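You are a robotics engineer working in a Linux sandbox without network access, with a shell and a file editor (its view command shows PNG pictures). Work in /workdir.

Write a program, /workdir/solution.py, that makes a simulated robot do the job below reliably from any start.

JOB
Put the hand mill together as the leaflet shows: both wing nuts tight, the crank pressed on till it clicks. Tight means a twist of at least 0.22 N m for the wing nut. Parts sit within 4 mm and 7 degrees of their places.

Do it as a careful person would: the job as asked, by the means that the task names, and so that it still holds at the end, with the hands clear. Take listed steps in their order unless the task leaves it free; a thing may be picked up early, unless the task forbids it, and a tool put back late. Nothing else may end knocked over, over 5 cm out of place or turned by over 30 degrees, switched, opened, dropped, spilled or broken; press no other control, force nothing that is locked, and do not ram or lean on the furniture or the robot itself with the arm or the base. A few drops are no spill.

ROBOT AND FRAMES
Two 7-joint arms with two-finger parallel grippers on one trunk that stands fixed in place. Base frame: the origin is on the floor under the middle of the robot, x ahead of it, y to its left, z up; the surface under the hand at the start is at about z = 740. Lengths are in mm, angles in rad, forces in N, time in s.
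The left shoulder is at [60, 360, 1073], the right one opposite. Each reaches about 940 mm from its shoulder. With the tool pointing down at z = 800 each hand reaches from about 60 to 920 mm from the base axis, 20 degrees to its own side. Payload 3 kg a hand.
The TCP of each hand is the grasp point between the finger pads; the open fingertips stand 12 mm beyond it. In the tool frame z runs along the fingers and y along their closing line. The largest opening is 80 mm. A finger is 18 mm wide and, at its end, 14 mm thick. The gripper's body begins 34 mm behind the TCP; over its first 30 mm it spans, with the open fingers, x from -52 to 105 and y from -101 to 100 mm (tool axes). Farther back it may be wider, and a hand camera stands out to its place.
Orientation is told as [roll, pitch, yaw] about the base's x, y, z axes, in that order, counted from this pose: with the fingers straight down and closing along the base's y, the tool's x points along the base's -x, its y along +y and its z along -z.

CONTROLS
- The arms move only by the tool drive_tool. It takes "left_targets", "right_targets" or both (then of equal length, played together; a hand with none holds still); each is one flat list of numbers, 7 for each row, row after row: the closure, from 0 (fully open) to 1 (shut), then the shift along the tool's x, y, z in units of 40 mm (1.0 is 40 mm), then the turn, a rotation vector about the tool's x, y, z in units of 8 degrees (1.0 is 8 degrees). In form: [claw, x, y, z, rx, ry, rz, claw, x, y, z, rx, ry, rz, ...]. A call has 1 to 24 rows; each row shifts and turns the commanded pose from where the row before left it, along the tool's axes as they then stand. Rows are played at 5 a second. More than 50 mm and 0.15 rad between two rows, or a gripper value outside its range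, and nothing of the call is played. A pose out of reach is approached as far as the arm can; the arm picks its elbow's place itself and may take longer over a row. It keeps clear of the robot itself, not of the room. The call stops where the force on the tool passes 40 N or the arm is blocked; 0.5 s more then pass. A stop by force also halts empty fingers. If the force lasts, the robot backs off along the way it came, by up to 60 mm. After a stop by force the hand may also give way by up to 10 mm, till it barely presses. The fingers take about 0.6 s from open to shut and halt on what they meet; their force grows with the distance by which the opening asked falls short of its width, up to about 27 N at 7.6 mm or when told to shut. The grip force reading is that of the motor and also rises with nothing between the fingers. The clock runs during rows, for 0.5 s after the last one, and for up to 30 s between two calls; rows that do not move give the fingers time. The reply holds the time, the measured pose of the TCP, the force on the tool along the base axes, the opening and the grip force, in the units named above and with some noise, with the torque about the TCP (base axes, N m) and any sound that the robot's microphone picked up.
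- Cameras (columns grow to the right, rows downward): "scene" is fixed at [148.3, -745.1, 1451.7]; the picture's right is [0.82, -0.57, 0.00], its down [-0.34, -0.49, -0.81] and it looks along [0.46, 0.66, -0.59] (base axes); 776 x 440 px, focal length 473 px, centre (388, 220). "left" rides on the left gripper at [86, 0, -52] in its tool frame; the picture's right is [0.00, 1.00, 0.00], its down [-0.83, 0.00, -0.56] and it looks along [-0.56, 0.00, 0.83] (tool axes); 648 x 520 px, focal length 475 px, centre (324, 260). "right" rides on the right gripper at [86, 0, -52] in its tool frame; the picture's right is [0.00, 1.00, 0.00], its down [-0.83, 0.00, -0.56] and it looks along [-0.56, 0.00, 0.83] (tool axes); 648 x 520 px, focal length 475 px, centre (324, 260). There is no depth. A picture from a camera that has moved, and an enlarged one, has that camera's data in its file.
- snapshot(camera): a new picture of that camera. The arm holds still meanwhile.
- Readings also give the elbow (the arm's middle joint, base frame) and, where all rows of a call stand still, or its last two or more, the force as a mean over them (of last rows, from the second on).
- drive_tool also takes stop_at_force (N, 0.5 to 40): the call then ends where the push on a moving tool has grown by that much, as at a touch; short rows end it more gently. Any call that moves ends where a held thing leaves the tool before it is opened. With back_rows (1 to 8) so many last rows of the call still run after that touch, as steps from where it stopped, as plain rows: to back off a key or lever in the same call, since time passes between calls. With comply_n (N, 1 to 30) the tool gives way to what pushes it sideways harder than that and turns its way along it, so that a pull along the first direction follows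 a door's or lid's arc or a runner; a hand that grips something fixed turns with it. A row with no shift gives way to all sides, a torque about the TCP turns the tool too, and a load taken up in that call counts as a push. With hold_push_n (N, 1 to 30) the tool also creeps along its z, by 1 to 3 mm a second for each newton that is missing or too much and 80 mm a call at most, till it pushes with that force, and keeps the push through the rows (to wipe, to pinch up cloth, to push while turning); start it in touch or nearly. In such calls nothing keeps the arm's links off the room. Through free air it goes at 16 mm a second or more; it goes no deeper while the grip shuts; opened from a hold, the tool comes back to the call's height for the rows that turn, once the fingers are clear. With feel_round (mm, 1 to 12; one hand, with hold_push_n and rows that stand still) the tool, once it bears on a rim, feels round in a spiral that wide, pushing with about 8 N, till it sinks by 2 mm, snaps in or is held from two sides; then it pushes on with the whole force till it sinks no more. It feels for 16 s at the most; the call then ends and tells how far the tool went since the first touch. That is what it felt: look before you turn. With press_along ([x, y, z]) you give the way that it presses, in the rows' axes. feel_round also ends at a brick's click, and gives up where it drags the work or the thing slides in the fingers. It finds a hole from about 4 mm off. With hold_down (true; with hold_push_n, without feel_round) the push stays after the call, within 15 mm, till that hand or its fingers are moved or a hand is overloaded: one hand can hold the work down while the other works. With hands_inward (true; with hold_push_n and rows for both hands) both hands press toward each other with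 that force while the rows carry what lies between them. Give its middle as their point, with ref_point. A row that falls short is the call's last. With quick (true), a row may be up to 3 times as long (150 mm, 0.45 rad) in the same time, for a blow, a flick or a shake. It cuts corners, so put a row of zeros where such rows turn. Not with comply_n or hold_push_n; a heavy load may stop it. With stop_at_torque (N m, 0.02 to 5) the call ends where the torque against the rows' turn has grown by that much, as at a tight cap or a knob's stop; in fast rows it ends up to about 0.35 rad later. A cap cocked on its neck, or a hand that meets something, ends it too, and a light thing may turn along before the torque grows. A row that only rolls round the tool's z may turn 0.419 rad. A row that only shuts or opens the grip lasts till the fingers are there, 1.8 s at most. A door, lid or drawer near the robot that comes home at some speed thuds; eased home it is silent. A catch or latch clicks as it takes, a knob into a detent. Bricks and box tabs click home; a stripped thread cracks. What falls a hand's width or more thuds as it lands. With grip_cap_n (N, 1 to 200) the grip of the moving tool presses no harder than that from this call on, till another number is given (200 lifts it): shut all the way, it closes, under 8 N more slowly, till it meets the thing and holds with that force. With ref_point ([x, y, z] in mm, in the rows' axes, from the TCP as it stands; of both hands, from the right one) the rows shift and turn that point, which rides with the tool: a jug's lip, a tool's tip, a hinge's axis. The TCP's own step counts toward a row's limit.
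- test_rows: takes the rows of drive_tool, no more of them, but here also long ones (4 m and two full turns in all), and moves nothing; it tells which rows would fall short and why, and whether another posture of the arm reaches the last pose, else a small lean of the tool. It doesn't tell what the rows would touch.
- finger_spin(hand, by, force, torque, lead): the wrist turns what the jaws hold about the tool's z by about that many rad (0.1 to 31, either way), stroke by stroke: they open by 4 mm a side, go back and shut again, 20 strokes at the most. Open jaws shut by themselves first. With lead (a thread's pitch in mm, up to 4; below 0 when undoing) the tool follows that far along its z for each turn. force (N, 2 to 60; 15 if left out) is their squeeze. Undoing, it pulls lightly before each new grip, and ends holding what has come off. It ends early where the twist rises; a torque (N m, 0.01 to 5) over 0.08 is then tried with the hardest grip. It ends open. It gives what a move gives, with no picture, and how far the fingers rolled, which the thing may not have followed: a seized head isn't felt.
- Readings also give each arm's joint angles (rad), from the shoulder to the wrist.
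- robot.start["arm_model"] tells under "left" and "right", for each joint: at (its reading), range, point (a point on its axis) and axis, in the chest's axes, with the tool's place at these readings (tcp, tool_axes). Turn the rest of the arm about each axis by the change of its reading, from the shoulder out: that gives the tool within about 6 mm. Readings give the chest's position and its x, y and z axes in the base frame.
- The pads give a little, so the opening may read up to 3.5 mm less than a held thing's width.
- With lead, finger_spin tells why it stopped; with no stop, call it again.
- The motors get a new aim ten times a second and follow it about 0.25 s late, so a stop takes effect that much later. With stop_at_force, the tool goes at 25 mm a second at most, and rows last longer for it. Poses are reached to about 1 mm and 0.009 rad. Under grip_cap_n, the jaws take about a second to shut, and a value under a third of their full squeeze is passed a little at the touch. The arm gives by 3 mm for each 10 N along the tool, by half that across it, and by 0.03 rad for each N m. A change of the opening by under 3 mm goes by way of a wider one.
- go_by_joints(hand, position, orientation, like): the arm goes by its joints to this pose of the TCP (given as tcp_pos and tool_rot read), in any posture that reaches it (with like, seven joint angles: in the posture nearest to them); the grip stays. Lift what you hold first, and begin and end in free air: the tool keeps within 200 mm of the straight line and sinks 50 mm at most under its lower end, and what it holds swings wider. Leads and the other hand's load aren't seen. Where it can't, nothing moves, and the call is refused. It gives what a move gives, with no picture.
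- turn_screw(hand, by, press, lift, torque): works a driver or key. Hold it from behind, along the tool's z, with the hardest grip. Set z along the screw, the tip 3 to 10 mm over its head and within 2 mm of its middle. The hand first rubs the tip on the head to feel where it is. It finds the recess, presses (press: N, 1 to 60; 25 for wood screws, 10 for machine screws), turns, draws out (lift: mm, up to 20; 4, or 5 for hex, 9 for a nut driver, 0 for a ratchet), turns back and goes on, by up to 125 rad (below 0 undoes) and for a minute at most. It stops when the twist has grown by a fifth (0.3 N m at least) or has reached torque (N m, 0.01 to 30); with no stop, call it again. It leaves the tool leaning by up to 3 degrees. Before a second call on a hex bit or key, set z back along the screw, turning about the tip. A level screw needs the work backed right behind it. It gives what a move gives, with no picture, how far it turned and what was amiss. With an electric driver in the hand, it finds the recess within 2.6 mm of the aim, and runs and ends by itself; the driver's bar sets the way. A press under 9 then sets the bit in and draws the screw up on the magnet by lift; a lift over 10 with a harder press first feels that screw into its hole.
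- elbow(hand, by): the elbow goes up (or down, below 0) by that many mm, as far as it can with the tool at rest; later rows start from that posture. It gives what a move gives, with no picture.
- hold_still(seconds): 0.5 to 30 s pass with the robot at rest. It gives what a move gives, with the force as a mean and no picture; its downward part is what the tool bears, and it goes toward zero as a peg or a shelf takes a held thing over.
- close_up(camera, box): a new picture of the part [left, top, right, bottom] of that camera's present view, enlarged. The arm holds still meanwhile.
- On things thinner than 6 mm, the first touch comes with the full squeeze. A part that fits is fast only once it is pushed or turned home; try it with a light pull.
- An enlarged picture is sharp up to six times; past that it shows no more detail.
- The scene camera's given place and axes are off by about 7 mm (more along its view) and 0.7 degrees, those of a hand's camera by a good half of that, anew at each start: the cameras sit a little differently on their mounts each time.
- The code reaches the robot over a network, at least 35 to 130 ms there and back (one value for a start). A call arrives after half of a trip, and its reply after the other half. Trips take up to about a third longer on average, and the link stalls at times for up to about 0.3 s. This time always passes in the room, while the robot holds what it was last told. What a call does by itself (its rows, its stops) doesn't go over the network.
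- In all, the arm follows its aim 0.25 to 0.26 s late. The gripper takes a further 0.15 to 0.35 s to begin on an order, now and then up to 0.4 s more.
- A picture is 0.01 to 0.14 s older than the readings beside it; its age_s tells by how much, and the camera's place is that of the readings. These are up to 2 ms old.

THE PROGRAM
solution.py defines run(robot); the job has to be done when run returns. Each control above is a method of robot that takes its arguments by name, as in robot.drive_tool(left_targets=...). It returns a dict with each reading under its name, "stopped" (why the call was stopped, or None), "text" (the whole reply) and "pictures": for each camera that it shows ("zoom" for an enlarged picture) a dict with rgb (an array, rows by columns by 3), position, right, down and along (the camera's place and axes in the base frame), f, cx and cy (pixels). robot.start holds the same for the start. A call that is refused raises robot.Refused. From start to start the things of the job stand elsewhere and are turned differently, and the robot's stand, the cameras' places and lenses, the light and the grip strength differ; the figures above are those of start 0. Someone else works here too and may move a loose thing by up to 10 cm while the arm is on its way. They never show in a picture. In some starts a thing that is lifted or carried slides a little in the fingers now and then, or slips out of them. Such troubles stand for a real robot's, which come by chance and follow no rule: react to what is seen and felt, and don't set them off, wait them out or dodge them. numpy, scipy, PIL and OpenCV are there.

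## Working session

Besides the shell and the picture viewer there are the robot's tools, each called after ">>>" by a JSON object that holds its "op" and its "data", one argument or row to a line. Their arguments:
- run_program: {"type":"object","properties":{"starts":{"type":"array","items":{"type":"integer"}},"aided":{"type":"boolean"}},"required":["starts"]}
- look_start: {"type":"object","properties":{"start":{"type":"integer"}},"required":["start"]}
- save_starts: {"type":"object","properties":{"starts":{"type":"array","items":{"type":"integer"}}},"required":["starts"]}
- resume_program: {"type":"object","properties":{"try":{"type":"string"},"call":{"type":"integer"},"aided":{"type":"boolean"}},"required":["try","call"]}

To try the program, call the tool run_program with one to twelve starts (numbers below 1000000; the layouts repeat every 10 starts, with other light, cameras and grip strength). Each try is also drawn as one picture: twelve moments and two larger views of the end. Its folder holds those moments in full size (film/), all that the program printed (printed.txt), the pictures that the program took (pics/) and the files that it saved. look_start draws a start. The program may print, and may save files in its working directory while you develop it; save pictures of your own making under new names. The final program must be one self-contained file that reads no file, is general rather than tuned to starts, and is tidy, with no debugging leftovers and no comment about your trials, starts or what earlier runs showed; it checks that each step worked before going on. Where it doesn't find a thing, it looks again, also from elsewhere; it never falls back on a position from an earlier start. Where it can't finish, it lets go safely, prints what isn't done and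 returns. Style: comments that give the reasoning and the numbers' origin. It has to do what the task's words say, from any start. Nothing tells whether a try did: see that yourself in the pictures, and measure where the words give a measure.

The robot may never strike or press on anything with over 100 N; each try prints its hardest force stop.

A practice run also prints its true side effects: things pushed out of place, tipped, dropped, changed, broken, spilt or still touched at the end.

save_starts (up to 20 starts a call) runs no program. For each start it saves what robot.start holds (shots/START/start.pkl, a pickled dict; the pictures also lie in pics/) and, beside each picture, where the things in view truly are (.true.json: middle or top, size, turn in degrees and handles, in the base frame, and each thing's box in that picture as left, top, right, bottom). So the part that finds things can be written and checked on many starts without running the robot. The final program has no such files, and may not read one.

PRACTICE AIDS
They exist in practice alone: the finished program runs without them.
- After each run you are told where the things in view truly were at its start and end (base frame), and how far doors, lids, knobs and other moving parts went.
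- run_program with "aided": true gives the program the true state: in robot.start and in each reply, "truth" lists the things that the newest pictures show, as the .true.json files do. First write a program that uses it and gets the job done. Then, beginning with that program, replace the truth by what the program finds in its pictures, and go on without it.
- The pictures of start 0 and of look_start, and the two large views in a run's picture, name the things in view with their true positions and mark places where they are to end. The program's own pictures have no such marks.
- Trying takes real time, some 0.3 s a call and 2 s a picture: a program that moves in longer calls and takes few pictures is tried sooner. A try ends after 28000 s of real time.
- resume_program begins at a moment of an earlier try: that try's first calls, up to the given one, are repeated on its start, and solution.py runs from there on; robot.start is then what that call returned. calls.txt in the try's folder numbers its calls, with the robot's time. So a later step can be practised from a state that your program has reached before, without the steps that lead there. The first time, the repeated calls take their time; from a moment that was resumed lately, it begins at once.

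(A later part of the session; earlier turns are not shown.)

```bash
cd /workdir && cat src/10_geom.py src/20_shape.py src/25_parts.py
```

```text
import contextlib
import copy
import functools
import itertools
import re

import cv2
import numpy as np
from scipy.spatial import cKDTree
from scipy.spatial.transform import Rotation

# ----------------------------------------------------------------------------
# Geometry.  Millimetres and radians; a pose is a 4 x 4 matrix.
# ----------------------------------------------------------------------------
X, Y, Z = np.eye(3)
ORIGIN = np.zeros(3)
FINGERS_DOWN = np.diag([-1.0, 1.0, -1.0])  # the tool's axes at roll, pitch, yaw 0


def vec(*numbers):
    return np.array(numbers, float)


def norm(v):
    return float(np.linalg.norm(v))


def unit(v):
    v = np.asarray(v, float)
    return v / np.maximum(np.linalg.norm(v, axis=-1, keepdims=True), 1e-12)


def turn(rotvec):
    return Rotation.from_rotvec(np.array(rotvec, float)).as_matrix()


def turn_vector(matrix):
    return Rotation.from_matrix(matrix).as_rotvec()


def pose(place=ORIGIN, axes=np.eye(3)):
    T = np.eye(4)
    T[:3, :3], T[:3, 3] = axes, place
    return T


def squared_up(T):
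    """T without the rounding errors that pile up in its axes."""
    return pose(T[:3, 3], turn(turn_vector(T[:3, :3])))


def inverse(T):
    return pose(-T[:3, :3].T @ T[:3, 3], T[:3, :3].T)


def apply(T, points):
    return np.asarray(points, float) @ T[:3, :3].T + T[:3, 3]


def shifted(T, by):
    return pose(T[:3, 3] + by, T[:3, :3])


def backed(tool, by):
    """The tool drawn back along its fingers."""
    return shifted(tool, -by * tool[:3, 2])


def rolled(T, angle):
    """T turned about its own y, which is the axis of the mill and of every part."""
    return T @ pose(ORIGIN, turn(Y * angle))


def distance(A, B):
    return norm(A[:3, 3] - B[:3, 3])


def turn_between(A, B):
    return norm(turn_vector(A[:3, :3].T @ B[:3, :3]))


def angle_between(a, b):
    return float(np.arctan2(norm(np.cross(a, b)), np.dot(a, b)))


def nudge(six):
    """The pose that shifts by six[:3] and turns by six[3:]."""
    return pose(six[:3], turn(six[3:]))


def axes_from(z, x):
    """Right-handed axes with this z and with x as near to the given one as can be."""
    z = unit(z)
    x = unit(np.asarray(x, float) - z * np.dot(x, z))
    return np.column_stack([x, np.cross(z, x), z])


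def wrap(angle, period=2 * np.pi):
    return (angle + period / 2) % period - period / 2


# ----------------------------------------------------------------------------
# Shapes: turned solids and slabs, with the edges that they show to a camera.
# ----------------------------------------------------------------------------
def circle(origin, frame, radius, height, count):
    angle = np.arange(count) * 2 * np.pi / count
    return origin + np.column_stack([radius * np.cos(angle), radius * np.sin(angle), 0 * angle + height]) @ frame.T


class Shape:
    def __init__(self, colour="grey"):
        self.cones, self.rings, self.slabs, self.lines = [], [], [], []
        self.lumps = []  # (colour, corners) of convex pieces, for silhouettes
        self.skin = np.zeros((0, 3))  # points on the surface, for clearances
        self.colour = colour

    def paint(self, colour):
        """Sets the colour of the pieces that are added next."""
        self.colour = colour
        return self

    def middle(self):
        return (self.skin.min(0) + self.skin.max(0)) / 2

    def size(self):
        return 2 * np.linalg.norm(self.skin - self.middle, axis=1).max()

    def cover(self, points):
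        """Adds skin points; of those that share a 5 mm cell, one is enough."""
        points = np.vstack([self.skin, points])
        self.skin = points[np.unique(np.round(points / 5), axis=0, return_index=True)[1]]

    def turned(self, origin, axis, profile, edges=True):
        """Adds a solid of revolution; profile: (radius, height), anticlockwise round the material."""
        origin, axis, profile = vec(*origin), vec(*axis), np.array(profile, float)
        frame = axes_from(axis, X if abs(axis[0]) < 0.9 else Y)
        steps = np.diff(profile, axis=0)
        normals = unit(np.column_stack([steps[:, 1], -steps[:, 0]]))
        for a, b, normal in zip(profile, profile[1:], normals):
            self.cones.append((origin, frame, a, b, normal, edges))
            if normal[0] > 0:
                self.lumps.append((self.colour, np.vstack([circle(origin, frame, *end, 16) for end in (a, b)])))
            self.cover(np.vstack([circle(origin, frame, r, h, int(r) + 6)
                                  for r, h in np.linspace(a, b, int(norm(b - a) / 6) + 2)]))
        closed = np.allclose(profile[0], profile[-1])
        for i in range(0 if closed else 1, len(normals)):
            # A bend of under 30 degrees shows no crease.
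            if edges and profile[i, 0] > 0 and normals[i - 1] @ normals[i] < 0.87:
                self.rings.append((origin, frame, profile[i], unit(normals[i - 1] + normals[i])))
        return self

    def rod(self, origin, axis, radius, start, end, bore=0.0, edges=True):
        profile = [(bore, start), (radius, start), (radius, end), (bore, end)]
        return self.turned(origin, axis, profile + profile[:1] if bore else profile, edges)

    def slab(self, corners, thickness, edges=True):
        """Adds a convex polygon, given by its corners, drawn out to both sides."""
        corners = np.array(corners, float)
        sides = np.roll(corners, -1, axis=0) - corners
        face = unit(np.cross(sides[0], sides[1]))
        outs, half = unit(np.cross(sides, face)), face * thickness / 2
        normals = np.vstack([outs, face, -face])
        spots = np.vstack([corners, corners[0] + half, corners[0] - half])
        self.slabs.append((normals, (normals * spots).sum(1)))
        self.lumps.append((self.colour, np.vstack([corners - half, corners + half])))
        step = max(5, np.abs(sides).max() / 20)
        rim = np.vstack([np.linspace(c, c + s, int(norm(s) / step) + 2) for c, s in zip(corners, sides)])
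        inward = np.linspace(rim, corners.mean(0), int(np.abs(sides).max() / step / 2) + 1).reshape(-1, 3)
        self.cover(np.vstack([inward - half, inward + half]))
        for i, corner in enumerate(corners if edges else ()):
            self.lines.append((corner - half, corner + half, unit(outs[i - 1] + outs[i])))
            for s in (-1, 1):
                self.lines.append((corner + s * half, corner + sides[i] + s * half, unit(outs[i] + s * face)))
        return self

    def box(self, low, high, edges=True):
        (x0, y0, z0), (x1, y1, z1) = low, high
        z = (z0 + z1) / 2
        return self.slab([(x0, y0, z), (x1, y0, z), (x1, y1, z), (x0, y1, z)], abs(z1 - z0), edges)

    def outline(self, eye, spacing):
        """Points on the creases and on the outlines seen from eye: place, tangent, outward way."""
        parts, lines = [], list(self.lines)
        for origin, frame, (r, h), out in self.rings:
            radial = circle(np.zeros(3), frame, 1, 0, max(12, int(2 * np.pi * r / spacing)))
            parts.append((origin + r * radial + h * frame[:, 2], np.cross(frame[:, 2], radial),
                          out[0] * radial + out[1] * frame[:, 2]))
        for origin, frame, a, b, normal, edges in self.cones:
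            if not edges or normal[0] < 0.3:
                continue
            e = (eye - origin) @ frame
            grazing = (a[0] - normal[1] * (e[2] - a[1]) / normal[0]) / max(np.hypot(*e[:2]), 1e-6)
            for side in (-1, 1) if abs(grazing) < 1 else ():
                angle = np.arctan2(e[1], e[0]) + side * np.arccos(grazing)
                radial = frame @ vec(np.cos(angle), np.sin(angle), 0)
                lines.append((*(origin + r * radial + h * frame[:, 2] for r, h in (a, b)),
                              normal[0] * radial + normal[1] * frame[:, 2]))
        for a, b, out in lines:
            count = int(norm(b - a) / spacing)
            if count:
                share = (np.arange(count)[:, None] + 0.5) / count
                parts.append((a + share * (b - a), np.tile(unit(b - a), (count, 1)),
                              np.tile(out, (count, 1))))
        return [np.vstack(column) for column in zip(*parts)]

    def hides(self, points, eye):
        """Which of the points have some of this shape between them and the eye."""
        hidden = np.zeros(len(points), bool)
        rays = eye - points
        with np.errstate(all="ignore"):
            for origin, frame, a, b, _, _ in self.cones:
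                p, d = (points - origin) @ frame, rays @ frame
                if abs(a[1] - b[1]) < 1e-6:
                    t = (a[1] - p[:, 2]) / d[:, 2]
                    r = np.hypot(p[:, 0] + t * d[:, 0], p[:, 1] + t * d[:, 1])
                    hidden |= (t > 0) & (t < 1) & ((r - a[0]) * (r - b[0]) <= 0)
                    continue
                slope = (b[0] - a[0]) / (b[1] - a[1])
                r, dr = a[0] + slope * (p[:, 2] - a[1]), slope * d[:, 2]
                qa = d[:, 0] ** 2 + d[:, 1] ** 2 - dr ** 2
                qb = p[:, 0] * d[:, 0] + p[:, 1] * d[:, 1] - r * dr
                root = np.sqrt(qb ** 2 - qa * (p[:, 0] ** 2 + p[:, 1] ** 2 - r ** 2))
                for t in ((-qb - root) / qa, (-qb + root) / qa):
                    h = p[:, 2] + t * d[:, 2]
                    hidden |= (t > 0) & (t < 1) & ((h - a[1]) * (h - b[1]) <= 0)
            for normals, offsets in self.slabs:
                rate = rays @ normals.T
                t = (offsets - points @ normals.T) / rate
                enter, leave = np.where(rate < 0, t, -np.inf).max(1), np.where(rate >= 0, t, np.inf).min(1)
                hidden |= (enter < leave) & (leave > 0) & (enter < 1)
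        return hidden


# ----------------------------------------------------------------------------
# The mill and its parts.  Sizes were measured in enlarged pictures.
# The mill's frame lies in the middle of its flange: y along the studs, z up.
# A part's frame has y along its axis; it goes on towards -y.
# ----------------------------------------------------------------------------
AXIS_HEIGHT = 140  # of the mill's axis over the table
STUD_X = 60
NECK_Y, NECK_TOP = -48, 52.2
UPRIGHT = turn(X * np.pi / 2)  # stands a part's axis on end


def mill_shape():
    shape = Shape().turned(ORIGIN, Y, [
        (7.3, -109.8), (15, -109.8), (15, -91.4), (26, -91.4), (26, -6), (45.8, -6), (45.8, 0),
        (19, 0), (19, -85), (7.3, -85), (7.3, -109.8)])
    shape.rod((0, NECK_Y, 0), Z, 23, 5, NECK_TOP, bore=17.3)
    for side in (-1, 1):
        shape.rod((side * STUD_X, 0, 0), Y, 3, -2, 59)
        shape.box((side * 40, -8, -11), (side * 72, -0.3, 11), edges=False)
    shape.turned((0, -39, 0), Z, [(32, -129), (18, -105), (15, -70), (19, -20)], edges=False)
    return shape.box((-45, -84, -AXIS_HEIGHT), (45, 6, -129), edges=False)


def auger_shape():
    shape = Shape().turned(ORIGIN, Y, [
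        (0, 0), (3.3, 0), (5.5, 2.2), (5.5, 17.3), (6.9, 19.3), (6.9, 47), (13.9, 47), (13.9, 50), (0, 50)])
    shape.rod(ORIGIN, Y, 17, 53, 127, edges=False)  # stands for the helix, whose turn is not known
    return shape.turned(ORIGIN, Y, [(0, 127), (18, 127), (18, 130), (7.9, 130), (7.9, 163.7), (5.6, 166), (0, 166)])


def eared_shape():
    shape = Shape().rod(ORIGIN, Y, 45, -3.5, 3.5, bore=20)
    for side in (-1, 1):
        shape.rod((side * STUD_X, 0, 0), Y, 10.6, -3.5, 3.5, bore=3.5)
        shape.box((side * 40, -3.4, -6), (side * 55, 3.4, 6), edges=False)
    return shape


def hubbed_shape():
    shape = Shape().rod(ORIGIN, Y, 44, 0, 7, bore=8.4).paint("brass")
    return shape.turned(ORIGIN, Y, [(16, 7), (16, 28), (8.4, 28), (8.4, 7)])


def bridge_shape():
    shape = Shape("red").box((-55, 31, -9), (55, 37.9, 9)).rod(ORIGIN, Y, 9, 37, 42)
    for side in (-1, 1):
        shape.rod((side * STUD_X, 0, 0), Y, 10, 0, 38, bore=3.4)
    return shape


def nut_shape():
    shape = Shape("brass").rod(ORIGIN, Y, 7.5, 0, 9.5, bore=3.3)
    for side in (-1, 1):
        wing = [(5.1, 0.5), (17.7, 9.5), (17.7, 21), (11, 21), (5.1, 9.5)]
        shape.slab([(0, y, side * r) for r, y in wing], 3.3)
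    return shape


def crank_shape():
    shape = Shape().turned(ORIGIN, Y, [(0, 18), (5.8, 18), (5.8, 0), (13.2, 0), (13.2, 19), (10.3, 22), (0, 22)])
    shape.box((10, 6, -5), (98, 15, 5)).paint("wood")
    return shape.turned((95, 0, 0), Y, [(0, 15), (8.8, 15), (12.2, 29.5), (12.2, 75), (8.8, 85), (0, 85)])


def hopper_shape():
    return Shape().turned(ORIGIN, Y, [
        (14.3, 0), (16.8, 0), (16.8, 22), (54, 77.5), (54, 85), (50.4, 85), (50.4, 76), (14.3, 19), (14.3, 0)])


def leaflet_shape():
    shape = Shape().slab([(0, -211, 0), (0, 211, 0), (151, 211, 261), (151, -211, 261)], 3)
    return shape.box((0, -211, 0), (170, 211, 2), edges=False)


def hand_boxes(opening):
    """The hand as boxes (low, high) in its tool frame: pads, fingers, body, camera, wrist."""
    gap = opening / 2
    boxes = [((-9.5, gap, -12), (9.5, gap + 14.5, 12)), ((-11, gap, -34), (11, gap + 26, -12))]
    boxes += [((x0, -y1, z0), (x1, -y0, z1)) for (x0, y0, z0), (x1, y1, z1) in boxes]
    boxes += [((-26, -101, -64), (26, 101, -35)), ((-34, -102, -105), (34, 102, -64)), ((-53, -22, -84), (0, 22, -41)),
              ((68, -20, -78), (92, 20, -41)), ((92, -20, -78), (106, 20, -52)), ((30, -10, -102), (80, 10, -58)),
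              ((-46, -100, -150), (46, 100, -105)), ((-60, -60, -260), (60, 60, -150))]
    return np.array(boxes, float)


def hand_shape(opening, fingers_only=False):
    shape = Shape()
    for low, high in hand_boxes(opening)[:4 if fingers_only else None]:
        shape.box(low, high, edges=False)
    return shape


class Thing:
    """Something on the table.  Its rests are the poses it can lie in, each with the period of
    its looks as it is turned about the vertical."""

    def __init__(self, name, shape, *rests):
        self.name, self.shape, self.rests = name, shape, rests
        self.pose = None

    @property
    def middle(self):
        return apply(self.pose, self.shape.middle)

    @property
    def bottom(self):
        return apply(self.pose, self.shape.skin)[:, 2].min()

    def at(self, T):
        """A copy at another pose."""
        other = copy.copy(self)
        other.pose = T
        return other


def resting(height, axes=np.eye(3), period=2 * np.pi):
    return pose(Z * height, axes), period
```

```bash
cd /workdir && cat src/27_grips.py src/30_arm.py
```

```text
# ----------------------------------------------------------------------------
# How each part lies, is gripped and goes on.
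# ----------------------------------------------------------------------------
class Grip:
    """The tool's pose in a part's frame, with the opening to come with and the width to be met.
    The part is mounted turned by roll about its axis.  With no roll the grip only serves to move
    the part, which is turned by tip about the closing line before it is set down."""

    def __init__(self, place, along, camera, opening, width, cost=0.0, roll=0.0, tip=0.0):
        self.pose = pose(place, axes_from(along, camera))
        self.opening, self.width, self.cost, self.roll, self.tip = opening, width, cost, roll, tip


def leaning(angle, towards=-Y, down=-Z):
    return np.cos(angle) * down + np.sin(angle) * towards


def rolls(count, period=2 * np.pi):
    return [rolled(np.eye(4), angle) for angle in np.arange(count) * period / count]


BOTH = (-1, 1)


class Part(Thing):
    """A loose part.  Along its axis, counted from its home, it meets the mill at entry and is brought
    on to release (a stop up to leeway short of that will do), where the jaws open by slack.
    push is where its back is pushed home from there: (y, z, opening)."""
    side, push = "left", None
    twins = rolls(2)  # the turns that make no difference to it
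    seats = rolls(1)  # the ways that it can sit on the mill
    falls = ()  # the further rests that it can come to when it falls
    watch = vec(0, 55, 0), np.pi / 2, 0.65, 350  # the other hand's view: target, heading, dip, reach
    lift = 25  # straight up after a pick; that clears the rack's slots
    force = 5  # ends the sliding on; a good fit takes 1 to 2 N

    def __init__(self, name, shape, home, grips, *rests):
        super().__init__(name, shape, *rests)
        itself = Room([self.at(np.eye(4))], -np.inf)
        self.home, self.grips = home, [grip for grip in grips if itself.gap(grip.pose, grip.opening) > 0.5]
        self.on_mill = self.done = False
        self.last_seen = self.taken_from = None

    def grips_as_it_lies(self):
        return self.grips

    def lost(self):
        self.last_seen, self.pose, self.on_mill = self.at(self.pose), None, False


class Auger(Part):
    twins, entry, release, leeway, slack, push, force = rolls(24), 132, 30, 12, 14, (166, 0, 0), 8

    def __init__(self):
        # Held at its last flight, so that most of it is in the housing when the fingers get there.
        grips = [Grip((0, 118, 0), leaning(lean), Y, 60, 36, abs(lean - 0.35)) for lean in (0.2, 0.35, 0.5)]
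        grips += [Grip((0, y, 1), leaning(lean), way * Y, 55, 35, 1, None)
                  for y in (70, 110) for lean in (-0.8, -0.4, 0, 0.4, 0.8) for way in BOTH]
        super().__init__("auger", auger_shape(), pose((0, -132, 0)), grips, resting(18))


def in_rack(height):
    return resting(height, turn(-Z * 0.5), 1.0)


def face_pinch(y, spot, lean, way, opening):
    """A grip on a plate's faces, that far round from its top.  The hand has to lean to stretch
    to the rack, but the farther the spot is from the top, the more the plate is apt to swing."""
    return Grip((34 + 4 * spot) * leaning(spot, -X, Z) + Y * y, leaning(lean, X), way * X, opening, 7,
                spot - 0.3 + abs(lean - 0.7), 0 if way < 0 else None)


class EaredPlate(Part):
    # It is let go early, as the finger behind it needs room.
    entry, release, leeway, slack, push = 59.5, 36, 8, 8, (3.5, 0, 44)
    twins = [T @ pose(ORIGIN, turn(Z * flip)) for T in rolls(2) for flip in (0, np.pi)]
    falls = resting(45, turn(Y * 0.61)), resting(3.5, UPRIGHT, np.pi)  # on its rim and an ear, or flat

    def __init__(self):
        grips = [face_pinch(0, spot, lean, way, 35) for way in BOTH
                 for spot, lean in ((0.3, 0.7), (0.3, 0.3), (0.3, -0.1), (0.95, 0.55), (0.95, 1.2))]
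        for spot, lean in itertools.product((0, -0.5, 0.5, -1, 1), (0, -0.45, -0.75, 0.5)):  # between bore and rim
            out, round_ = turn(Y * spot) @ Z, turn(Y * spot) @ X
            grips.append(Grip(31.4 * out + 10 * Y, leaning(lean, round_, -Y), round_, 36, 27, 1, None if lean else np.pi))
        super().__init__("eared plate", eared_shape(), pose((0, 3.5, 0)), grips, in_rack(47.4))


class HubbedPlate(Part):
    twins, entry, release, leeway, slack, push = rolls(24), 27, 16.5, 2.5, 5, (28, 11, 0)
    falls = resting(28, UPRIGHT.T, 0.1), resting(0, UPRIGHT, 0.1), resting(44)  # on its hub, face or rim

    def __init__(self):
        grips = [face_pinch(3.5, 0.3, 0.7, way, 25) for way in BOTH]
        grips += [Grip((0, 23, 0), leaning(lean, Z, -Y), Z, 50, 32, 1, None if lean else 0) for lean in (0, -0.5, 0.55)]
        # On its hub it offers only its rim, which is wider than the jaws.  The fingertips take it
        # off centre, and turn it over.
        grips.append(Grip((0, -2.5, 31), leaning(1.0, -Z, Y), -Y, 80, 77, 2, None, 2.2))
        super().__init__("hubbed plate", hubbed_shape(), pose((0, 7, 0)), grips, in_rack(46.4))


class Bridge(Part):
    # The far boss has a long lever on the fingers, hence the low force.
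    entry, release, leeway, slack, push, force = 52.5, 8, 20, 8, (42, 0, 0), 4

    def __init__(self):
        # By a boss: behind the bar there is no room for a finger on the mill.
        grips = [Grip((side * STUD_X, 17, 5), leaning(lean), Y, 40, 19, lean + 0.2 * side)
                 for side in BOTH for lean in (0.17, 0.35, 0.5)]
        grips += [Grip((side * STUD_X, 19, 6), leaning(lean), way * Y, 36, 19, 1, None)
                  for side in BOTH for way in BOTH for lean in (-0.8, -0.5, 0, 0.5, 0.8)]
        grips += [Grip((x, 34.5, 6), leaning(lean, X), way * X, 30, 7, 1, None)
                  for x in (-30, 30) for way in BOTH for lean in (-0.8, -0.5, 0, 0.5, 0.8)]
        super().__init__("bridge", bridge_shape(), pose((0, 7, 0)), grips, resting(10))


class WingNut(Part):
    # It slides on till the thread begins, 6.5 mm from its seat; the thread's pitch is 1 mm.
    entry, release, leeway, slack, lift, force = 14.5, 3.5, 4.5, 13, 10, 4
    thread, seats = 6.5, rolls(6, np.pi)
    span = 48  # the opening that lets the fingers pass its wings
    # On its hub's side, where it can roll till a wing touches, or on both wings.
    falls = (*(resting(7.5, turn(Y * roll)) for roll in (1.23, 1.57, 1.91)),
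             resting(10.9, turn(-X * 0.47) @ turn(Y * np.pi / 2)))

    def __init__(self, side):
        # By the hub, with the wings between the fingers; or across the wings, when it lies on its side.
        grips = [Grip((0, 14, 0), -Y, Z, 30, 14), Grip((10.4, 9.6, 0), -X, Y, 52, 35, 1, -np.pi / 2)]
        for roll, lean in itertools.product((-0.34, 0, 0.34), (0, 0.4)):
            up = turn(Y * roll) @ X
            grips.append(Grip(5.7 * up + 15 * Y, leaning(lean, -Y, -up), Y, 52, 35, 1, -np.pi / 2 - roll))
        super().__init__("wing nut", nut_shape(), pose((side * STUD_X, 45, 0)), grips, resting(0, UPRIGHT, np.pi))
        self.watch = vec(side * STUD_X, 60, 0), np.pi / 2, 0.8, 330

    def grips_as_it_lies(self):
        """It is small enough to be taken from any side, as it must be from under the mill."""
        back, place = inverse(self.pose), vec(*self.middle[:2], self.bottom + 14)
        ways = [turn(Z * yaw) @ turn(Y * lean) @ FINGERS_DOWN
                for yaw in np.arange(24) * np.pi / 12 for lean in (-0.8, -0.45, 0, 0.5)]
        return self.grips + [Grip(apply(back, place), *(back[:3, :3] @ axes).T[[2, 0]], 46, 0, 1, None) for axes in ways]


class Crank(Part):
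    # Its catch takes at 5 to 10 N.
    side, twins, entry, release, leeway, slack, force = "right", rolls(1), 18, -6, 12, 16, 14
    watch = vec(20, -140, 0), -0.84, 0.84, 380
    seats = rolls(24)

    def __init__(self):
        # By the handle, whichever side is up.  The lean keeps the hand off the crank's arm when that hangs down.
        grips = [Grip((95, 58, 4 * up), leaning(0.42, down=-up * Z), Y, 45, 23.5, 0, roll)
                 for up, roll in ((1, 0), (-1, np.pi))]
        grips += [Grip((x, 10.5, 3 * up), leaning(lean, X, -up * Z), way * X, 35, 9, 1, None)
                  for x in (45, 65) for up in BOTH for way in BOTH for lean in (-0.8, -0.4, 0, 0.4, 0.8)]
        super().__init__("crank", crank_shape(), pose((0, -114, 0), turn(Z * np.pi)), grips,
                         resting(12.7), resting(12.7, turn(Y * np.pi)))


class Hopper(Part):
    side, twins, entry, release, leeway, slack = "right", rolls(24), 25.5, 0, 8, 17
    watch = vec(0, NECK_Y, 60), -0.97, 0.65, 330
    seats = [np.eye(4), *(T @ pose((0, 0, -4), turn(X * 0.5)) for T in rolls(8))]  # home, or caught askew in the neck
    falls = resting(15.1, turn(X * 0.447)),  # on its side

    def __init__(self):
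        # Its mouth is wider than the jaws, so it is pinched at the rim; on its side, also by the spout.
        grips = [Grip((0, 88, 52), -Y, -way * X, 20, 3.2, 0.2 * (way < 0)) for way in (1, -1)]
        grips += [Grip((0, 8, 6), leaning(lean, Y), way * Y, 50, 33.6, 1, None) for lean, way in ((0.1, -1), (0.45, 1))]
        grips += [Grip((0, 90, 52), leaning(side * 0.6, X, -Y), way * X, 20, 3.2, 2, None) for side in BOTH for way in BOTH]
        super().__init__("hopper", hopper_shape(), pose((0, NECK_Y, 26.5), UPRIGHT), grips, resting(0, UPRIGHT, 0.1))

# ----------------------------------------------------------------------------
# The arms.
# ----------------------------------------------------------------------------
EMPTY = 1.5  # jaws shut on nothing read under this; the thinnest grip, on the hopper's rim, reads 3


class Setback(Exception):
    """A step did not work out; it may be tried again."""


def swing_and_twist(axes, middle):
    """Splits tool axes into a lean away from straight down and a yaw within pi of middle."""
    lean = np.cross(-Z, axes[:, 2])
    lean = unit(lean) * np.arctan2(norm(lean), -axes[2, 2])
    flat = turn(-lean) @ axes @ FINGERS_DOWN
    return lean, middle + wrap(np.arctan2(flat[1, 0], flat[0, 0]) - middle)


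def hand_axes(lean, yaw):
    return turn(lean) @ turn(Z * yaw) @ FINGERS_DOWN


class Arm:
    def __init__(self, robot, side, readings):
        self.robot, self.side, self.readings = robot, side, readings
        self.sign = 1 if side == "left" else -1
        self.easy_yaw = -1.1 * self.sign  # the last joint's range reaches 2.6 rad to both sides of it
        self.shoulder = readings["chest position"] + vec(*readings["arm_model"][side]["point"][0]) @ readings["chest axes"]
        self.camera = Camera(readings["pictures"][side])
        self.closure = 1 - min(self.opening, 80) / 80
        self.held = self.grip = self.hold = None  # a part, the grip on it, its pose in the tool frame
        self.heard = ""

    def reading(self, name):
        return np.array(self.readings[f"{self.side}_{name}"], float)

    @property
    def tool(self):
        axes = Rotation.from_euler("xyz", self.reading("tool_rot")).as_matrix() @ FINGERS_DOWN
        return pose(self.reading("tcp_pos"), axes)

    @property
    def opening(self):
        return float(self.reading("opening"))

    def carrying(self, T):
        """The tool's pose that has the held part at T."""
        return T @ inverse(self.hold)

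    def strain(self, tool):
        """How awkward a pose is: by its lean, the last joint's range, and the stretch to the wrist,
        which lies 210 mm behind the TCP and gets about 800 mm from the shoulder."""
        lean, yaw = swing_and_twist(tool[:3, :3], self.easy_yaw)
        stretch = norm(backed(tool, 210)[:3, 3] - self.shoulder)
        return norm(lean) / 2 + 3 * max(abs(yaw - self.easy_yaw) - 2.4, 0) + max(stretch - 770, 0) / 20

    def numbers(self, poses):
        steps = [inverse(a) @ b for a, b in zip(poses, poses[1:])]
        return [float(n) for step in steps
                for n in (self.closure, *step[:3, 3] / 40, *turn_vector(step[:3, :3]) / np.radians(8))]

    def follow(self, poses, **options):
        """Plays one row for each pose; False if it was stopped on the way."""
        numbers = self.numbers([self.tool, *poses])
        for first in range(0, len(numbers), 24 * 7):
            reply = self.robot.drive_tool(**{f"{self.side}_targets": numbers[first:first + 24 * 7]}, **options)
            self.readings.update(reply)
            self.heard += " ".join(re.findall("heard: .*", reply["text"]))
            if self.held:
                self.held.pose = self.tool @ self.hold
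                if self.opening < EMPTY:
                    part, self.held = self.held, None
                    part.lost()
                    raise Setback(f"the {part.name} slipped out of the fingers")
            if reply["stopped"]:
                return False
        return True

    def path(self, goals, step):
        """Poses along straight lines through the goals.  Lean and yaw are blended each by itself:
        the shortest turn between two poses can lead through the wrist's stretched position."""
        poses = []
        for start, goal in zip([self.tool, *goals], goals):
            (lean0, yaw0), (lean1, yaw1) = (swing_and_twist(T[:3, :3], self.easy_yaw) for T in (start, goal))
            if abs(wrap(yaw1 - yaw0)) < 0.6:
                yaw1 = yaw0 + wrap(yaw1 - yaw0)
            way = goal[:3, 3] - start[:3, 3]
            if not norm(way) < 2000:
                raise Setback("a goal lies far beyond the arm's reach")
            count = int(np.ceil(max(norm(way) / step, np.hypot(norm(lean1 - lean0), yaw1 - yaw0) / 0.11) - 1e-6))
            poses += [pose(start[:3, 3] + s * way, hand_axes(lean0 + s * (lean1 - lean0), yaw0 + s * (yaw1 - yaw0)))
                      for s in np.arange(1, count + 1) / max(count, 1)]
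        return poses

    def reaches(self, poses):
        some = poses[::-int(np.ceil(len(poses) / 24))][::-1]
        reply = self.robot.test_rows(**{f"{self.side}_targets": self.numbers([self.tool, *some])})
        return "every row is in reach" in reply["text"]

    def move(self, *goals, step=15, **options):
        return self.follow(self.path(goals, step), **options)

    def settle(self, goal, near=0.4):
        """The arm lands about 1 mm and 0.005 rad off its aim, so the rest is made up by the reading."""
        for _ in range(5):
            error = inverse(self.tool) @ goal
            shift, twist = error[:3, 3], turn_vector(error[:3, :3])
            better = self.tool @ nudge(np.r_[0.8 * shift, 0.7 * twist * (norm(twist) > 0.004)])
            if (norm(shift) < near and norm(twist) < 0.006) or not self.move(better, step=5, stop_at_force=6):
                break

    def jaws(self, opening, **options):
        self.closure = 1 - opening / 80
        self.follow([self.tool], **options)

    def force(self):
        """The force on the tool, as a mean over three rows at rest."""
        self.follow([self.tool] * 3)
        return self.reading("force")

    def twist(self, axis):
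        """The torque on the tool about an axis; one reading is noisy by 0.025 N m."""
        torques = [self.reading("torque") @ axis]
        for _ in range(3):
            self.follow([self.tool])
            torques.append(self.reading("torque") @ axis)
        return float(np.mean(torques))
```

```bash
cd /workdir && cat src/40_vision.py src/50_room.py
```

```text
# ----------------------------------------------------------------------------
# Seeing: things are found by their silhouettes in colour, then measured by their edges.
# ----------------------------------------------------------------------------
CAMERA = pose((86, 0, -52), axes_from((-0.5614, 0, 0.8276), Y))  # a hand's camera in its tool frame
CAMERA_DIP = 0.975  # of its view below the level, when the fingers point down


class Camera:
    """What is learnt about a hand's camera: how it really sits, and the table's colour in it."""

    def __init__(self, picture):
        self.f, self.size = picture["f"], vec(*picture["rgb"].shape[1::-1])
        self.mount = np.eye(4)
        self.table_colour = None

    def box_round(self, tool, point, radius):
        """The part of the picture that shows a ball round a point, for an enlargement."""
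        q = apply(inverse(tool @ CAMERA @ self.mount), point)
        half = self.size / 2 * np.clip(2 * radius * self.f / q[2] / self.size[1], 1 / 6, 1)
        middle = np.clip(q[:2] / q[2] * self.f + self.size / 2, half, self.size - half)
        return [int(n) for n in (*middle - half, *middle + half)]


def viewpoint(target, heading, dip, reach):
    """The tool's pose whose camera looks at target from reach mm away."""
    axes = turn(Z * heading) @ turn(Y * (dip - CAMERA_DIP)) @ FINGERS_DOWN
    return pose(target - axes @ (CAMERA[:3, 3] + reach * CAMERA[:3, 2]), axes)


def ramp(value, low, high):
    return np.clip((value - low) / (high - low), 0, 1)


class View:
    def __init__(self, picture, camera, blinds):
        axes = np.column_stack([picture[name] for name in ("right", "down", "along")])
        self.given = squared_up(pose(picture["position"], axes))
        self.camera, self.blinds = camera, blinds  # blinds: the hands, which hide things
        self.jitter = np.eye(4)  # the arm's reading is off by a few tenths of a mm in each posture
        self.f, self.centre = picture["f"], vec(picture["cx"], picture["cy"]) - 0.5
        # In logarithms a shadow or a colour cast is a mere offset.
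        self.log = cv2.GaussianBlur(np.log(np.asarray(picture["rgb"], np.float32) + 10), (0, 0), 0.8)
        self.size = vec(*self.log.shape[1::-1])

    @property
    def pose(self):
        return self.given @ self.camera.mount @ self.jitter

    def project(self, points):
        q = apply(inverse(self.pose), points)
        return q[..., :2] / np.maximum(q[..., 2:], 1) * self.f + self.centre

    def on_level(self, pixels, z):
        T = self.pose
        pixels = np.asarray(pixels, float)
        rays = np.concatenate([(pixels - self.centre) / self.f, np.ones_like(pixels[..., :1])], -1) @ T[:3, :3].T
        return T[:3, 3] + rays * (z - T[2, 3]) / np.minimum(rays[..., 2:], -1e-6)

    def inside(self, pixels, border=0):
        return np.all((pixels >= border) & (pixels <= self.size - 1 - border), -1)

    def lumps(self, thing):
        return [(colour, self.project(apply(thing.pose, corners))) for colour, corners in thing.shape.lumps]

    def covered(self, things, grow=5):
        """The pixels on these things or on a hand."""
        mask = np.zeros(self.log.shape[:2], np.uint8)
        for thing in [*things, *self.blinds]:
            for (_, corners), (_, pixels) in zip(thing.shape.lumps, self.lumps(thing)):
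                if apply(inverse(self.pose) @ thing.pose, corners)[:, 2].min() > 10:
                    fill(mask, pixels)
        return cv2.dilate(mask, np.ones((grow, grow), np.uint8)) > 0

    def colours(self):
        """For each colour a map from 0 to 1.  The table is the yardstick: against it steel and
        paper are 0.3 to 0.5 less warm, the bridge 0.8 redder, brass 0.6 and light wood 0.15 yellower."""
        red, green, blue = np.moveaxis(self.log, 2, 0)
        tones = np.dstack([red - green, green - blue, (red + green + blue) / 3])
        if self.camera.table_colour is None:
            ahead = self.on_level(np.dstack(np.indices(red.shape)[::-1]), TABLE_GUESS)
            self.camera.table_colour = np.median(tones[in_work_area(ahead) & ~self.covered([])], 0)
        warm, yellow, light = np.moveaxis(tones - self.camera.table_colour, 2, 0)
        plain = ramp(warm, 0.4, 0.25)
        return {"grey": ramp(-warm - yellow, 0.08, 0.2), "red": 1 - plain,
                "brass": ramp(yellow, 0.22, 0.36) * plain,
                "wood": ramp(yellow + 0.15 * light, 0.07, 0.16) * plain}

    def edge_points(self, thing, others):
        """The thing's edges that are in sight: places, pixels, normals in the picture."""
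        eye = self.pose[:3, 3]
        spacing = max(thing.shape.size / 70, 3 * norm(thing.middle - eye) / self.f)
        places, tangents, outs = thing.shape.outline(apply(inverse(thing.pose), eye), spacing)
        # Lifted a little off their own surface, so that it does not hide them.
        lifted, tangents = apply(thing.pose, places + 0.25 * outs), tangents @ thing.pose[:3, :3].T
        places = apply(thing.pose, places)
        pixels = self.project(places)
        seen = self.inside(pixels, 5)
        for other in [thing, *others, *self.blinds]:
            back = inverse(other.pose)
            seen[seen] = ~other.shape.hides(apply(back, lifted[seen]), apply(back, eye))
        along = unit(self.project(places + 0.01 * tangents) - pixels)
        return places[seen], pixels[seen], along[seen] @ [[0, -1], [1, 0]]

    def steps(self, pixels, normals, reach):
        """The four strongest colour steps along each normal: offsets in pixels, and weights."""
        offsets = np.arange(-reach - 2, reach + 3, dtype=np.float32)
        profile = 0
        for aside in (-3, -1.5, 0, 1.5, 3):
            where = (pixels + aside * normals @ [[0, 1], [-1, 0]])[:, None] + normals[:, None] * offsets[:, None]
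            profile = profile + cv2.remap(self.log, where.astype(np.float32), None, cv2.INTER_LINEAR,
                                          borderMode=cv2.BORDER_REPLICATE) / 5
        slope = (profile[:, 2:] - profile[:, :-2]) / 2
        grey = slope.mean(2)
        # A change of hue counts more than one of brightness, which a shadow makes too.
        strength = np.sqrt(grey ** 2 + 6 * ((slope - grey[..., None]) ** 2).sum(2))
        before, here, after = strength[:, :-2], strength[:, 1:-1], strength[:, 2:]
        peak = np.where((here > before) & (here >= after), here, 0)
        fraction = 0.5 * (before - after) / np.minimum(before - 2 * here + after, -1e-9)
        best = np.argsort(-peak, 1)[:, :4]
        peak = np.take_along_axis(peak, best, 1)
        return (np.take_along_axis(offsets[2:-2] + np.clip(fraction, -0.5, 0.5), best, 1),
                peak ** 2 / (peak ** 2 + 0.035 ** 2))


def fill(mask, pixels):
    cv2.fillConvexPoly(mask, cv2.convexHull(np.round(pixels * 8).astype(np.int32)), 1, shift=3)


# Where things can stand: between the table's near edge and its far one, and within the arms' reach.
TABLE_GUESS = 740


def in_work_area(points):
    return (points[..., 0] > 470) & (points[..., 0] < 1120) & (np.abs(points[..., 1]) < 720)


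class Silhouettes:
    """Matches the silhouettes of a shape against the colours of a view, shrunk to a handy size."""

    def __init__(self, view, thing, known, table):
        self.view, self.thing = view, thing
        span = thing.shape.size * view.f / norm(view.on_level(view.centre, table) - view.pose[:3, 3])
        self.scale = min(1.0, 70 / span)
        self.span = span
        free = ~view.covered(known)
        self.pad = int(3 * span * self.scale) + 80
        # +1 on the colour, -1 off it, 0 where something hides the table or the picture ends.
        self.maps = {colour: np.pad(cv2.resize(((2 * view.colours[colour] - 1) * free).astype(np.float32), None,
                                               fx=self.scale, fy=self.scale, interpolation=cv2.INTER_AREA), self.pad)
                     for colour in {colour for colour, _ in thing.shape.lumps}}

    def match(self, T, reach):
        """Slides the silhouette of pose T by up to reach pixels.  Returns the best score, from 1
        (its colours inside and none of them round it) down, and the pose for it."""
        thing = self.thing.at(T)
        lumps = [(colour, (pixels + 0.5) * self.scale - 0.5 + self.pad) for colour, pixels in self.view.lumps(thing)]
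        every = np.vstack([pixels for _, pixels in lumps])
        low, high = np.floor(every.min(0)).astype(int) - 4, np.ceil(every.max(0)).astype(int) + 5
        reach = int(reach * self.scale) + 1
        if low.min() < reach or np.any(high + reach > next(iter(self.maps.values())).shape[::-1]):
            return -1.0, T
        masks = {colour: np.zeros((high - low)[::-1], np.uint8) for colour in self.maps}
        for colour, pixels in lumps:
            fill(masks[colour], pixels - low)
        layers = sum(masks.values())
        scores = 0
        for colour, mask in masks.items():
            inner = (mask > 0) & (layers == 1)
            ring = (cv2.dilate(mask, np.ones((7, 7), np.uint8)) > 0) & (layers == 0)
            kernel = (inner - ring * inner.sum() / max(ring.sum(), 1)) / (2 * max((layers == 1).sum(), 1))
            window = self.maps[colour][low[1] - reach:high[1] + reach, low[0] - reach:high[0] + reach]
            scores = scores + cv2.matchTemplate(window, kernel.astype(np.float32), cv2.TM_CCORR)
        _, score, _, where = cv2.minMaxLoc(scores)
        middle = thing.middle
        moved = self.view.on_level(self.view.project(middle) + (vec(*where) - reach) / self.scale, middle[2])
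        return score, shifted(T, moved - middle)

    def search(self, rests, table):
        """The best poses in each part of the picture that has some of the colour, best first."""
        cell = max(60, 0.6 * self.span)
        found = []
        main = self.maps[self.thing.shape.lumps[0][0]]
        for pixel in itertools.product(*(np.arange(cell / 2, end + cell / 2, cell) for end in self.view.size)):
            (u0, v0), (u1, v1) = (((vec(*pixel) + s * 0.7 * cell) * self.scale + self.pad).astype(int) for s in (-1, 1))
            if (main[v0:v1, u0:u1] > 0).sum() < 0.012 * (self.span * self.scale) ** 2:
                continue
            for rest, period in rests:
                middle = apply(rest, self.thing.shape.middle)
                spot = self.view.on_level(pixel, table + middle[2])
                if in_work_area(spot):
                    tries = [self.match(pose(spot, turn(Z * yaw)) @ shifted(rest, -middle), cell / 2)
                             for yaw in np.arange(0, period, np.pi / 12)]
                    found += sorted(tries, key=lambda pair: -pair[0])[:2]
        found = [self.polish(T) for score, T in sorted(found, key=lambda pair: -pair[0])[:12] if score > 0.2]
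        return [T for _, T in sorted(found, key=lambda pair: -pair[0])]

    def polish(self, T):
        """Tries finer turns at the place where the silhouette was found."""
        middle = apply(T, self.thing.shape.middle)
        return max((self.match(pose(middle, turn(Z * yaw)) @ shifted(T, -middle), 0.15 * self.span)
                    for yaw in np.linspace(-0.2, 0.2, 9)), key=lambda pair: pair[0])


class Loose:
    """A thing whose pose is to be fitted: it may shift and turn along the axes of frame, by about slack."""

    def __init__(self, thing, frame, slack):
        self.thing, self.frame, self.slack = thing, frame, slack


HELD_STILL = [1e-3] * 3 + [1e-5] * 3
JITTER = [0.3] * 3 + [0.0007] * 3
MOUNT = [4] * 3 + [0.01] * 3  # the cameras' given places are off by this much


def fit(views, loose, scales, others=(), cameras=()):
    """Moves the loose things, and the mounts of these cameras, till their edges lie on the colour
    steps in the views.  Each edge point is drawn to the steps within about scale mm, and the
    scale is narrowed round by round.  Returns for each thing the share of its edges that was met."""
    slack = np.concatenate([item.slack for item in loose] + [JITTER] * len(views) + [MOUNT] * len(cameras))
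    total = np.zeros(len(slack))
    things = [item.thing for item in loose]
    for view in views:
        view.jitter = np.eye(4)
    for scale in scales:
        rows, offsets, weights, owners, widths = [], [], [], [], []
        for (v, view), (t, item) in itertools.product(enumerate(views), enumerate(loose)):
            places, pixels, normals = view.edge_points(item.thing, [o for o in (*things, *others) if o is not item.thing])
            if len(places) < 4:
                continue
            q = apply(inverse(view.pose), places)
            pixel_mm = q[:, 2] / view.f
            width = np.maximum(scale, 0.6 * pixel_mm)
            offset, weight = view.steps(pixels, normals, int(3 * np.median(width / pixel_mm)) + 2)
            # How far an edge moves along its normal, in mm at its depth, as its place moves.
            slope = np.column_stack([normals, -(normals * q[:, :2]).sum(1) / q[:, 2]])
            local = slope @ view.pose[:3, :3].T @ item.frame[:3, :3]
            row = np.zeros((len(places), len(slack) // 6, 6))
            row[:, t] = np.hstack([local, np.cross(apply(inverse(item.frame), places), local)])
            row[:, len(loose) + v] = -np.hstack([slope, np.cross(q, slope)])
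            if view.camera in cameras:
                row[:, len(loose) + len(views) + cameras.index(view.camera)] = row[:, len(loose) + v]
            rows.append(row.reshape(len(places), -1))
            offsets.append(offset * pixel_mm[:, None])
            weights.append(weight)
            widths.append(width)
            owners.append(np.full(len(places), t))
        if not rows:
            return [0.0] * len(loose)
        rows, offsets, weights, owners, widths = map(np.concatenate, (rows, offsets, weights, owners, widths))
        change = np.zeros(len(slack))
        for _ in range(8):
            share = weights * np.exp(-0.5 * ((offsets - (rows @ change)[:, None]) / widths[:, None]) ** 2)
            share /= share.sum(1, keepdims=True) + 0.15  # the rest stands for "none of these"
            # Neighbouring points err alike, so each counts less than its own scatter would allow.
            trust = share / (0.4 + widths[:, None]) ** 2
            change = np.linalg.solve(rows.T @ (rows * trust.sum(1)[:, None]) + np.diag(slack ** -2.0),
                                     rows.T @ (trust * offsets).sum(1) - total / slack ** 2)
        total += change
        changes = iter(nudge(six) for six in change.reshape(-1, 6))
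        for item in loose:
            item.thing.pose = squared_up(item.frame @ next(changes) @ inverse(item.frame) @ item.thing.pose)
        for view in views:
            view.jitter = view.jitter @ next(changes)
        for camera in cameras:
            camera.mount = camera.mount @ next(changes)
    return [float(share[owners == t].sum() / max((owners == t).sum(), 20)) for t in range(len(loose))]


# ----------------------------------------------------------------------------
# Keeping clear.
# ----------------------------------------------------------------------------
class Room:
    """The table and the things that a hand, and what it carries, must keep clear of."""

    def __init__(self, things, table):
        self.points = np.vstack([np.zeros((0, 3)), *(apply(thing.pose, thing.shape.skin) for thing in things)])
        self.tree = cKDTree(self.points)
        self.table = table

    def gap(self, tool, opening):
        boxes = hand_boxes(opening)
        near = apply(inverse(tool), self.points[self.tree.query_ball_point(backed(tool, 110)[:3, 3], 200)])
        beyond = np.maximum(np.maximum(boxes[:, :1] - near, near - boxes[:, 1:]), 0)
        heights = self.heights(tool, opening)
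        heights[[0, 2]] += 4  # the pads have to come close to the table for flat things
        return min(np.sqrt((beyond ** 2).sum(2).min(initial=1e4)), heights.min())

    def heights(self, tool, opening):
        return tool[2, 3] - self.table + (hand_boxes(opening) * tool[2, :3]).min(1).sum(1)

    def off_the_table(self, tool, opening):
        """The tool's pose, raised if the hand would come within 1.2 mm of the table."""
        return shifted(tool, Z * max(1.2 - self.heights(tool, opening).min(), 0))

    def gap_of(self, thing, T):
        """The gap between a thing at pose T and the other things."""
        return min(self.tree.query(apply(T, thing.shape.skin), distance_upper_bound=100)[0].min(), 100)

    def gap_of_arm(self, arm, tool):
        gap = self.gap(tool, arm.opening)
        if arm.held:
            T = tool @ arm.hold
            gap = min(gap, self.gap_of(arm.held, T), arm.held.at(T).bottom - self.table + 10)
        return gap

    def routes(self, arm, goal):
        """Ways to a goal, the best first: out along the fingers, up, across, down and in.
        Coming within 25 mm of something counts as a detour, and touching rules a way out."""
        start = arm.tool
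        least = min(6, self.gap_of_arm(arm, start) - 1, self.gap_of_arm(arm, goal) - 1)
        ways = [[goal]]
        for out, into, rise in itertools.product((0, 100), (0, 100), (0, 50, 100, 170, 250)):
            a, b = backed(start, out), backed(goal, into)
            level = max(a[2, 3], b[2, 3]) + rise
            ways.append([a, shifted(a, Z * (level - a[2, 3])), shifted(b, Z * (level - b[2, 3])), b, goal])
        waiting = []
        for length, way in sorted(((sum(map(distance, [start, *way], way)), way) for way in ways), key=first):
            while waiting and waiting[0][0] <= length:
                yield waiting.pop(0)[1]
            poses, cost, gap = [], length, least
            for tool in arm.path(way, 12):
                gap = self.gap_of_arm(arm, tool)
                if gap < least:
                    break
                cost += 0.3 * max(25 - gap, 0) ** 2
                # Near things each step is a row; in free air three of them are, which is 180 mm a second.
                if gap < 40 or len(poses) < 2 or not fits_a_row(poses[-2], tool):
                    poses.append(tool)
                else:
                    poses[-1] = tool
            if gap >= least:
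                waiting = sorted([*waiting, (cost, poses)], key=first)
        yield from (poses for _, poses in waiting)


def first(items):
    return items[0]


def fits_a_row(A, B):
    return distance(A, B) < 37 and turn_between(A, B) < 0.13
```

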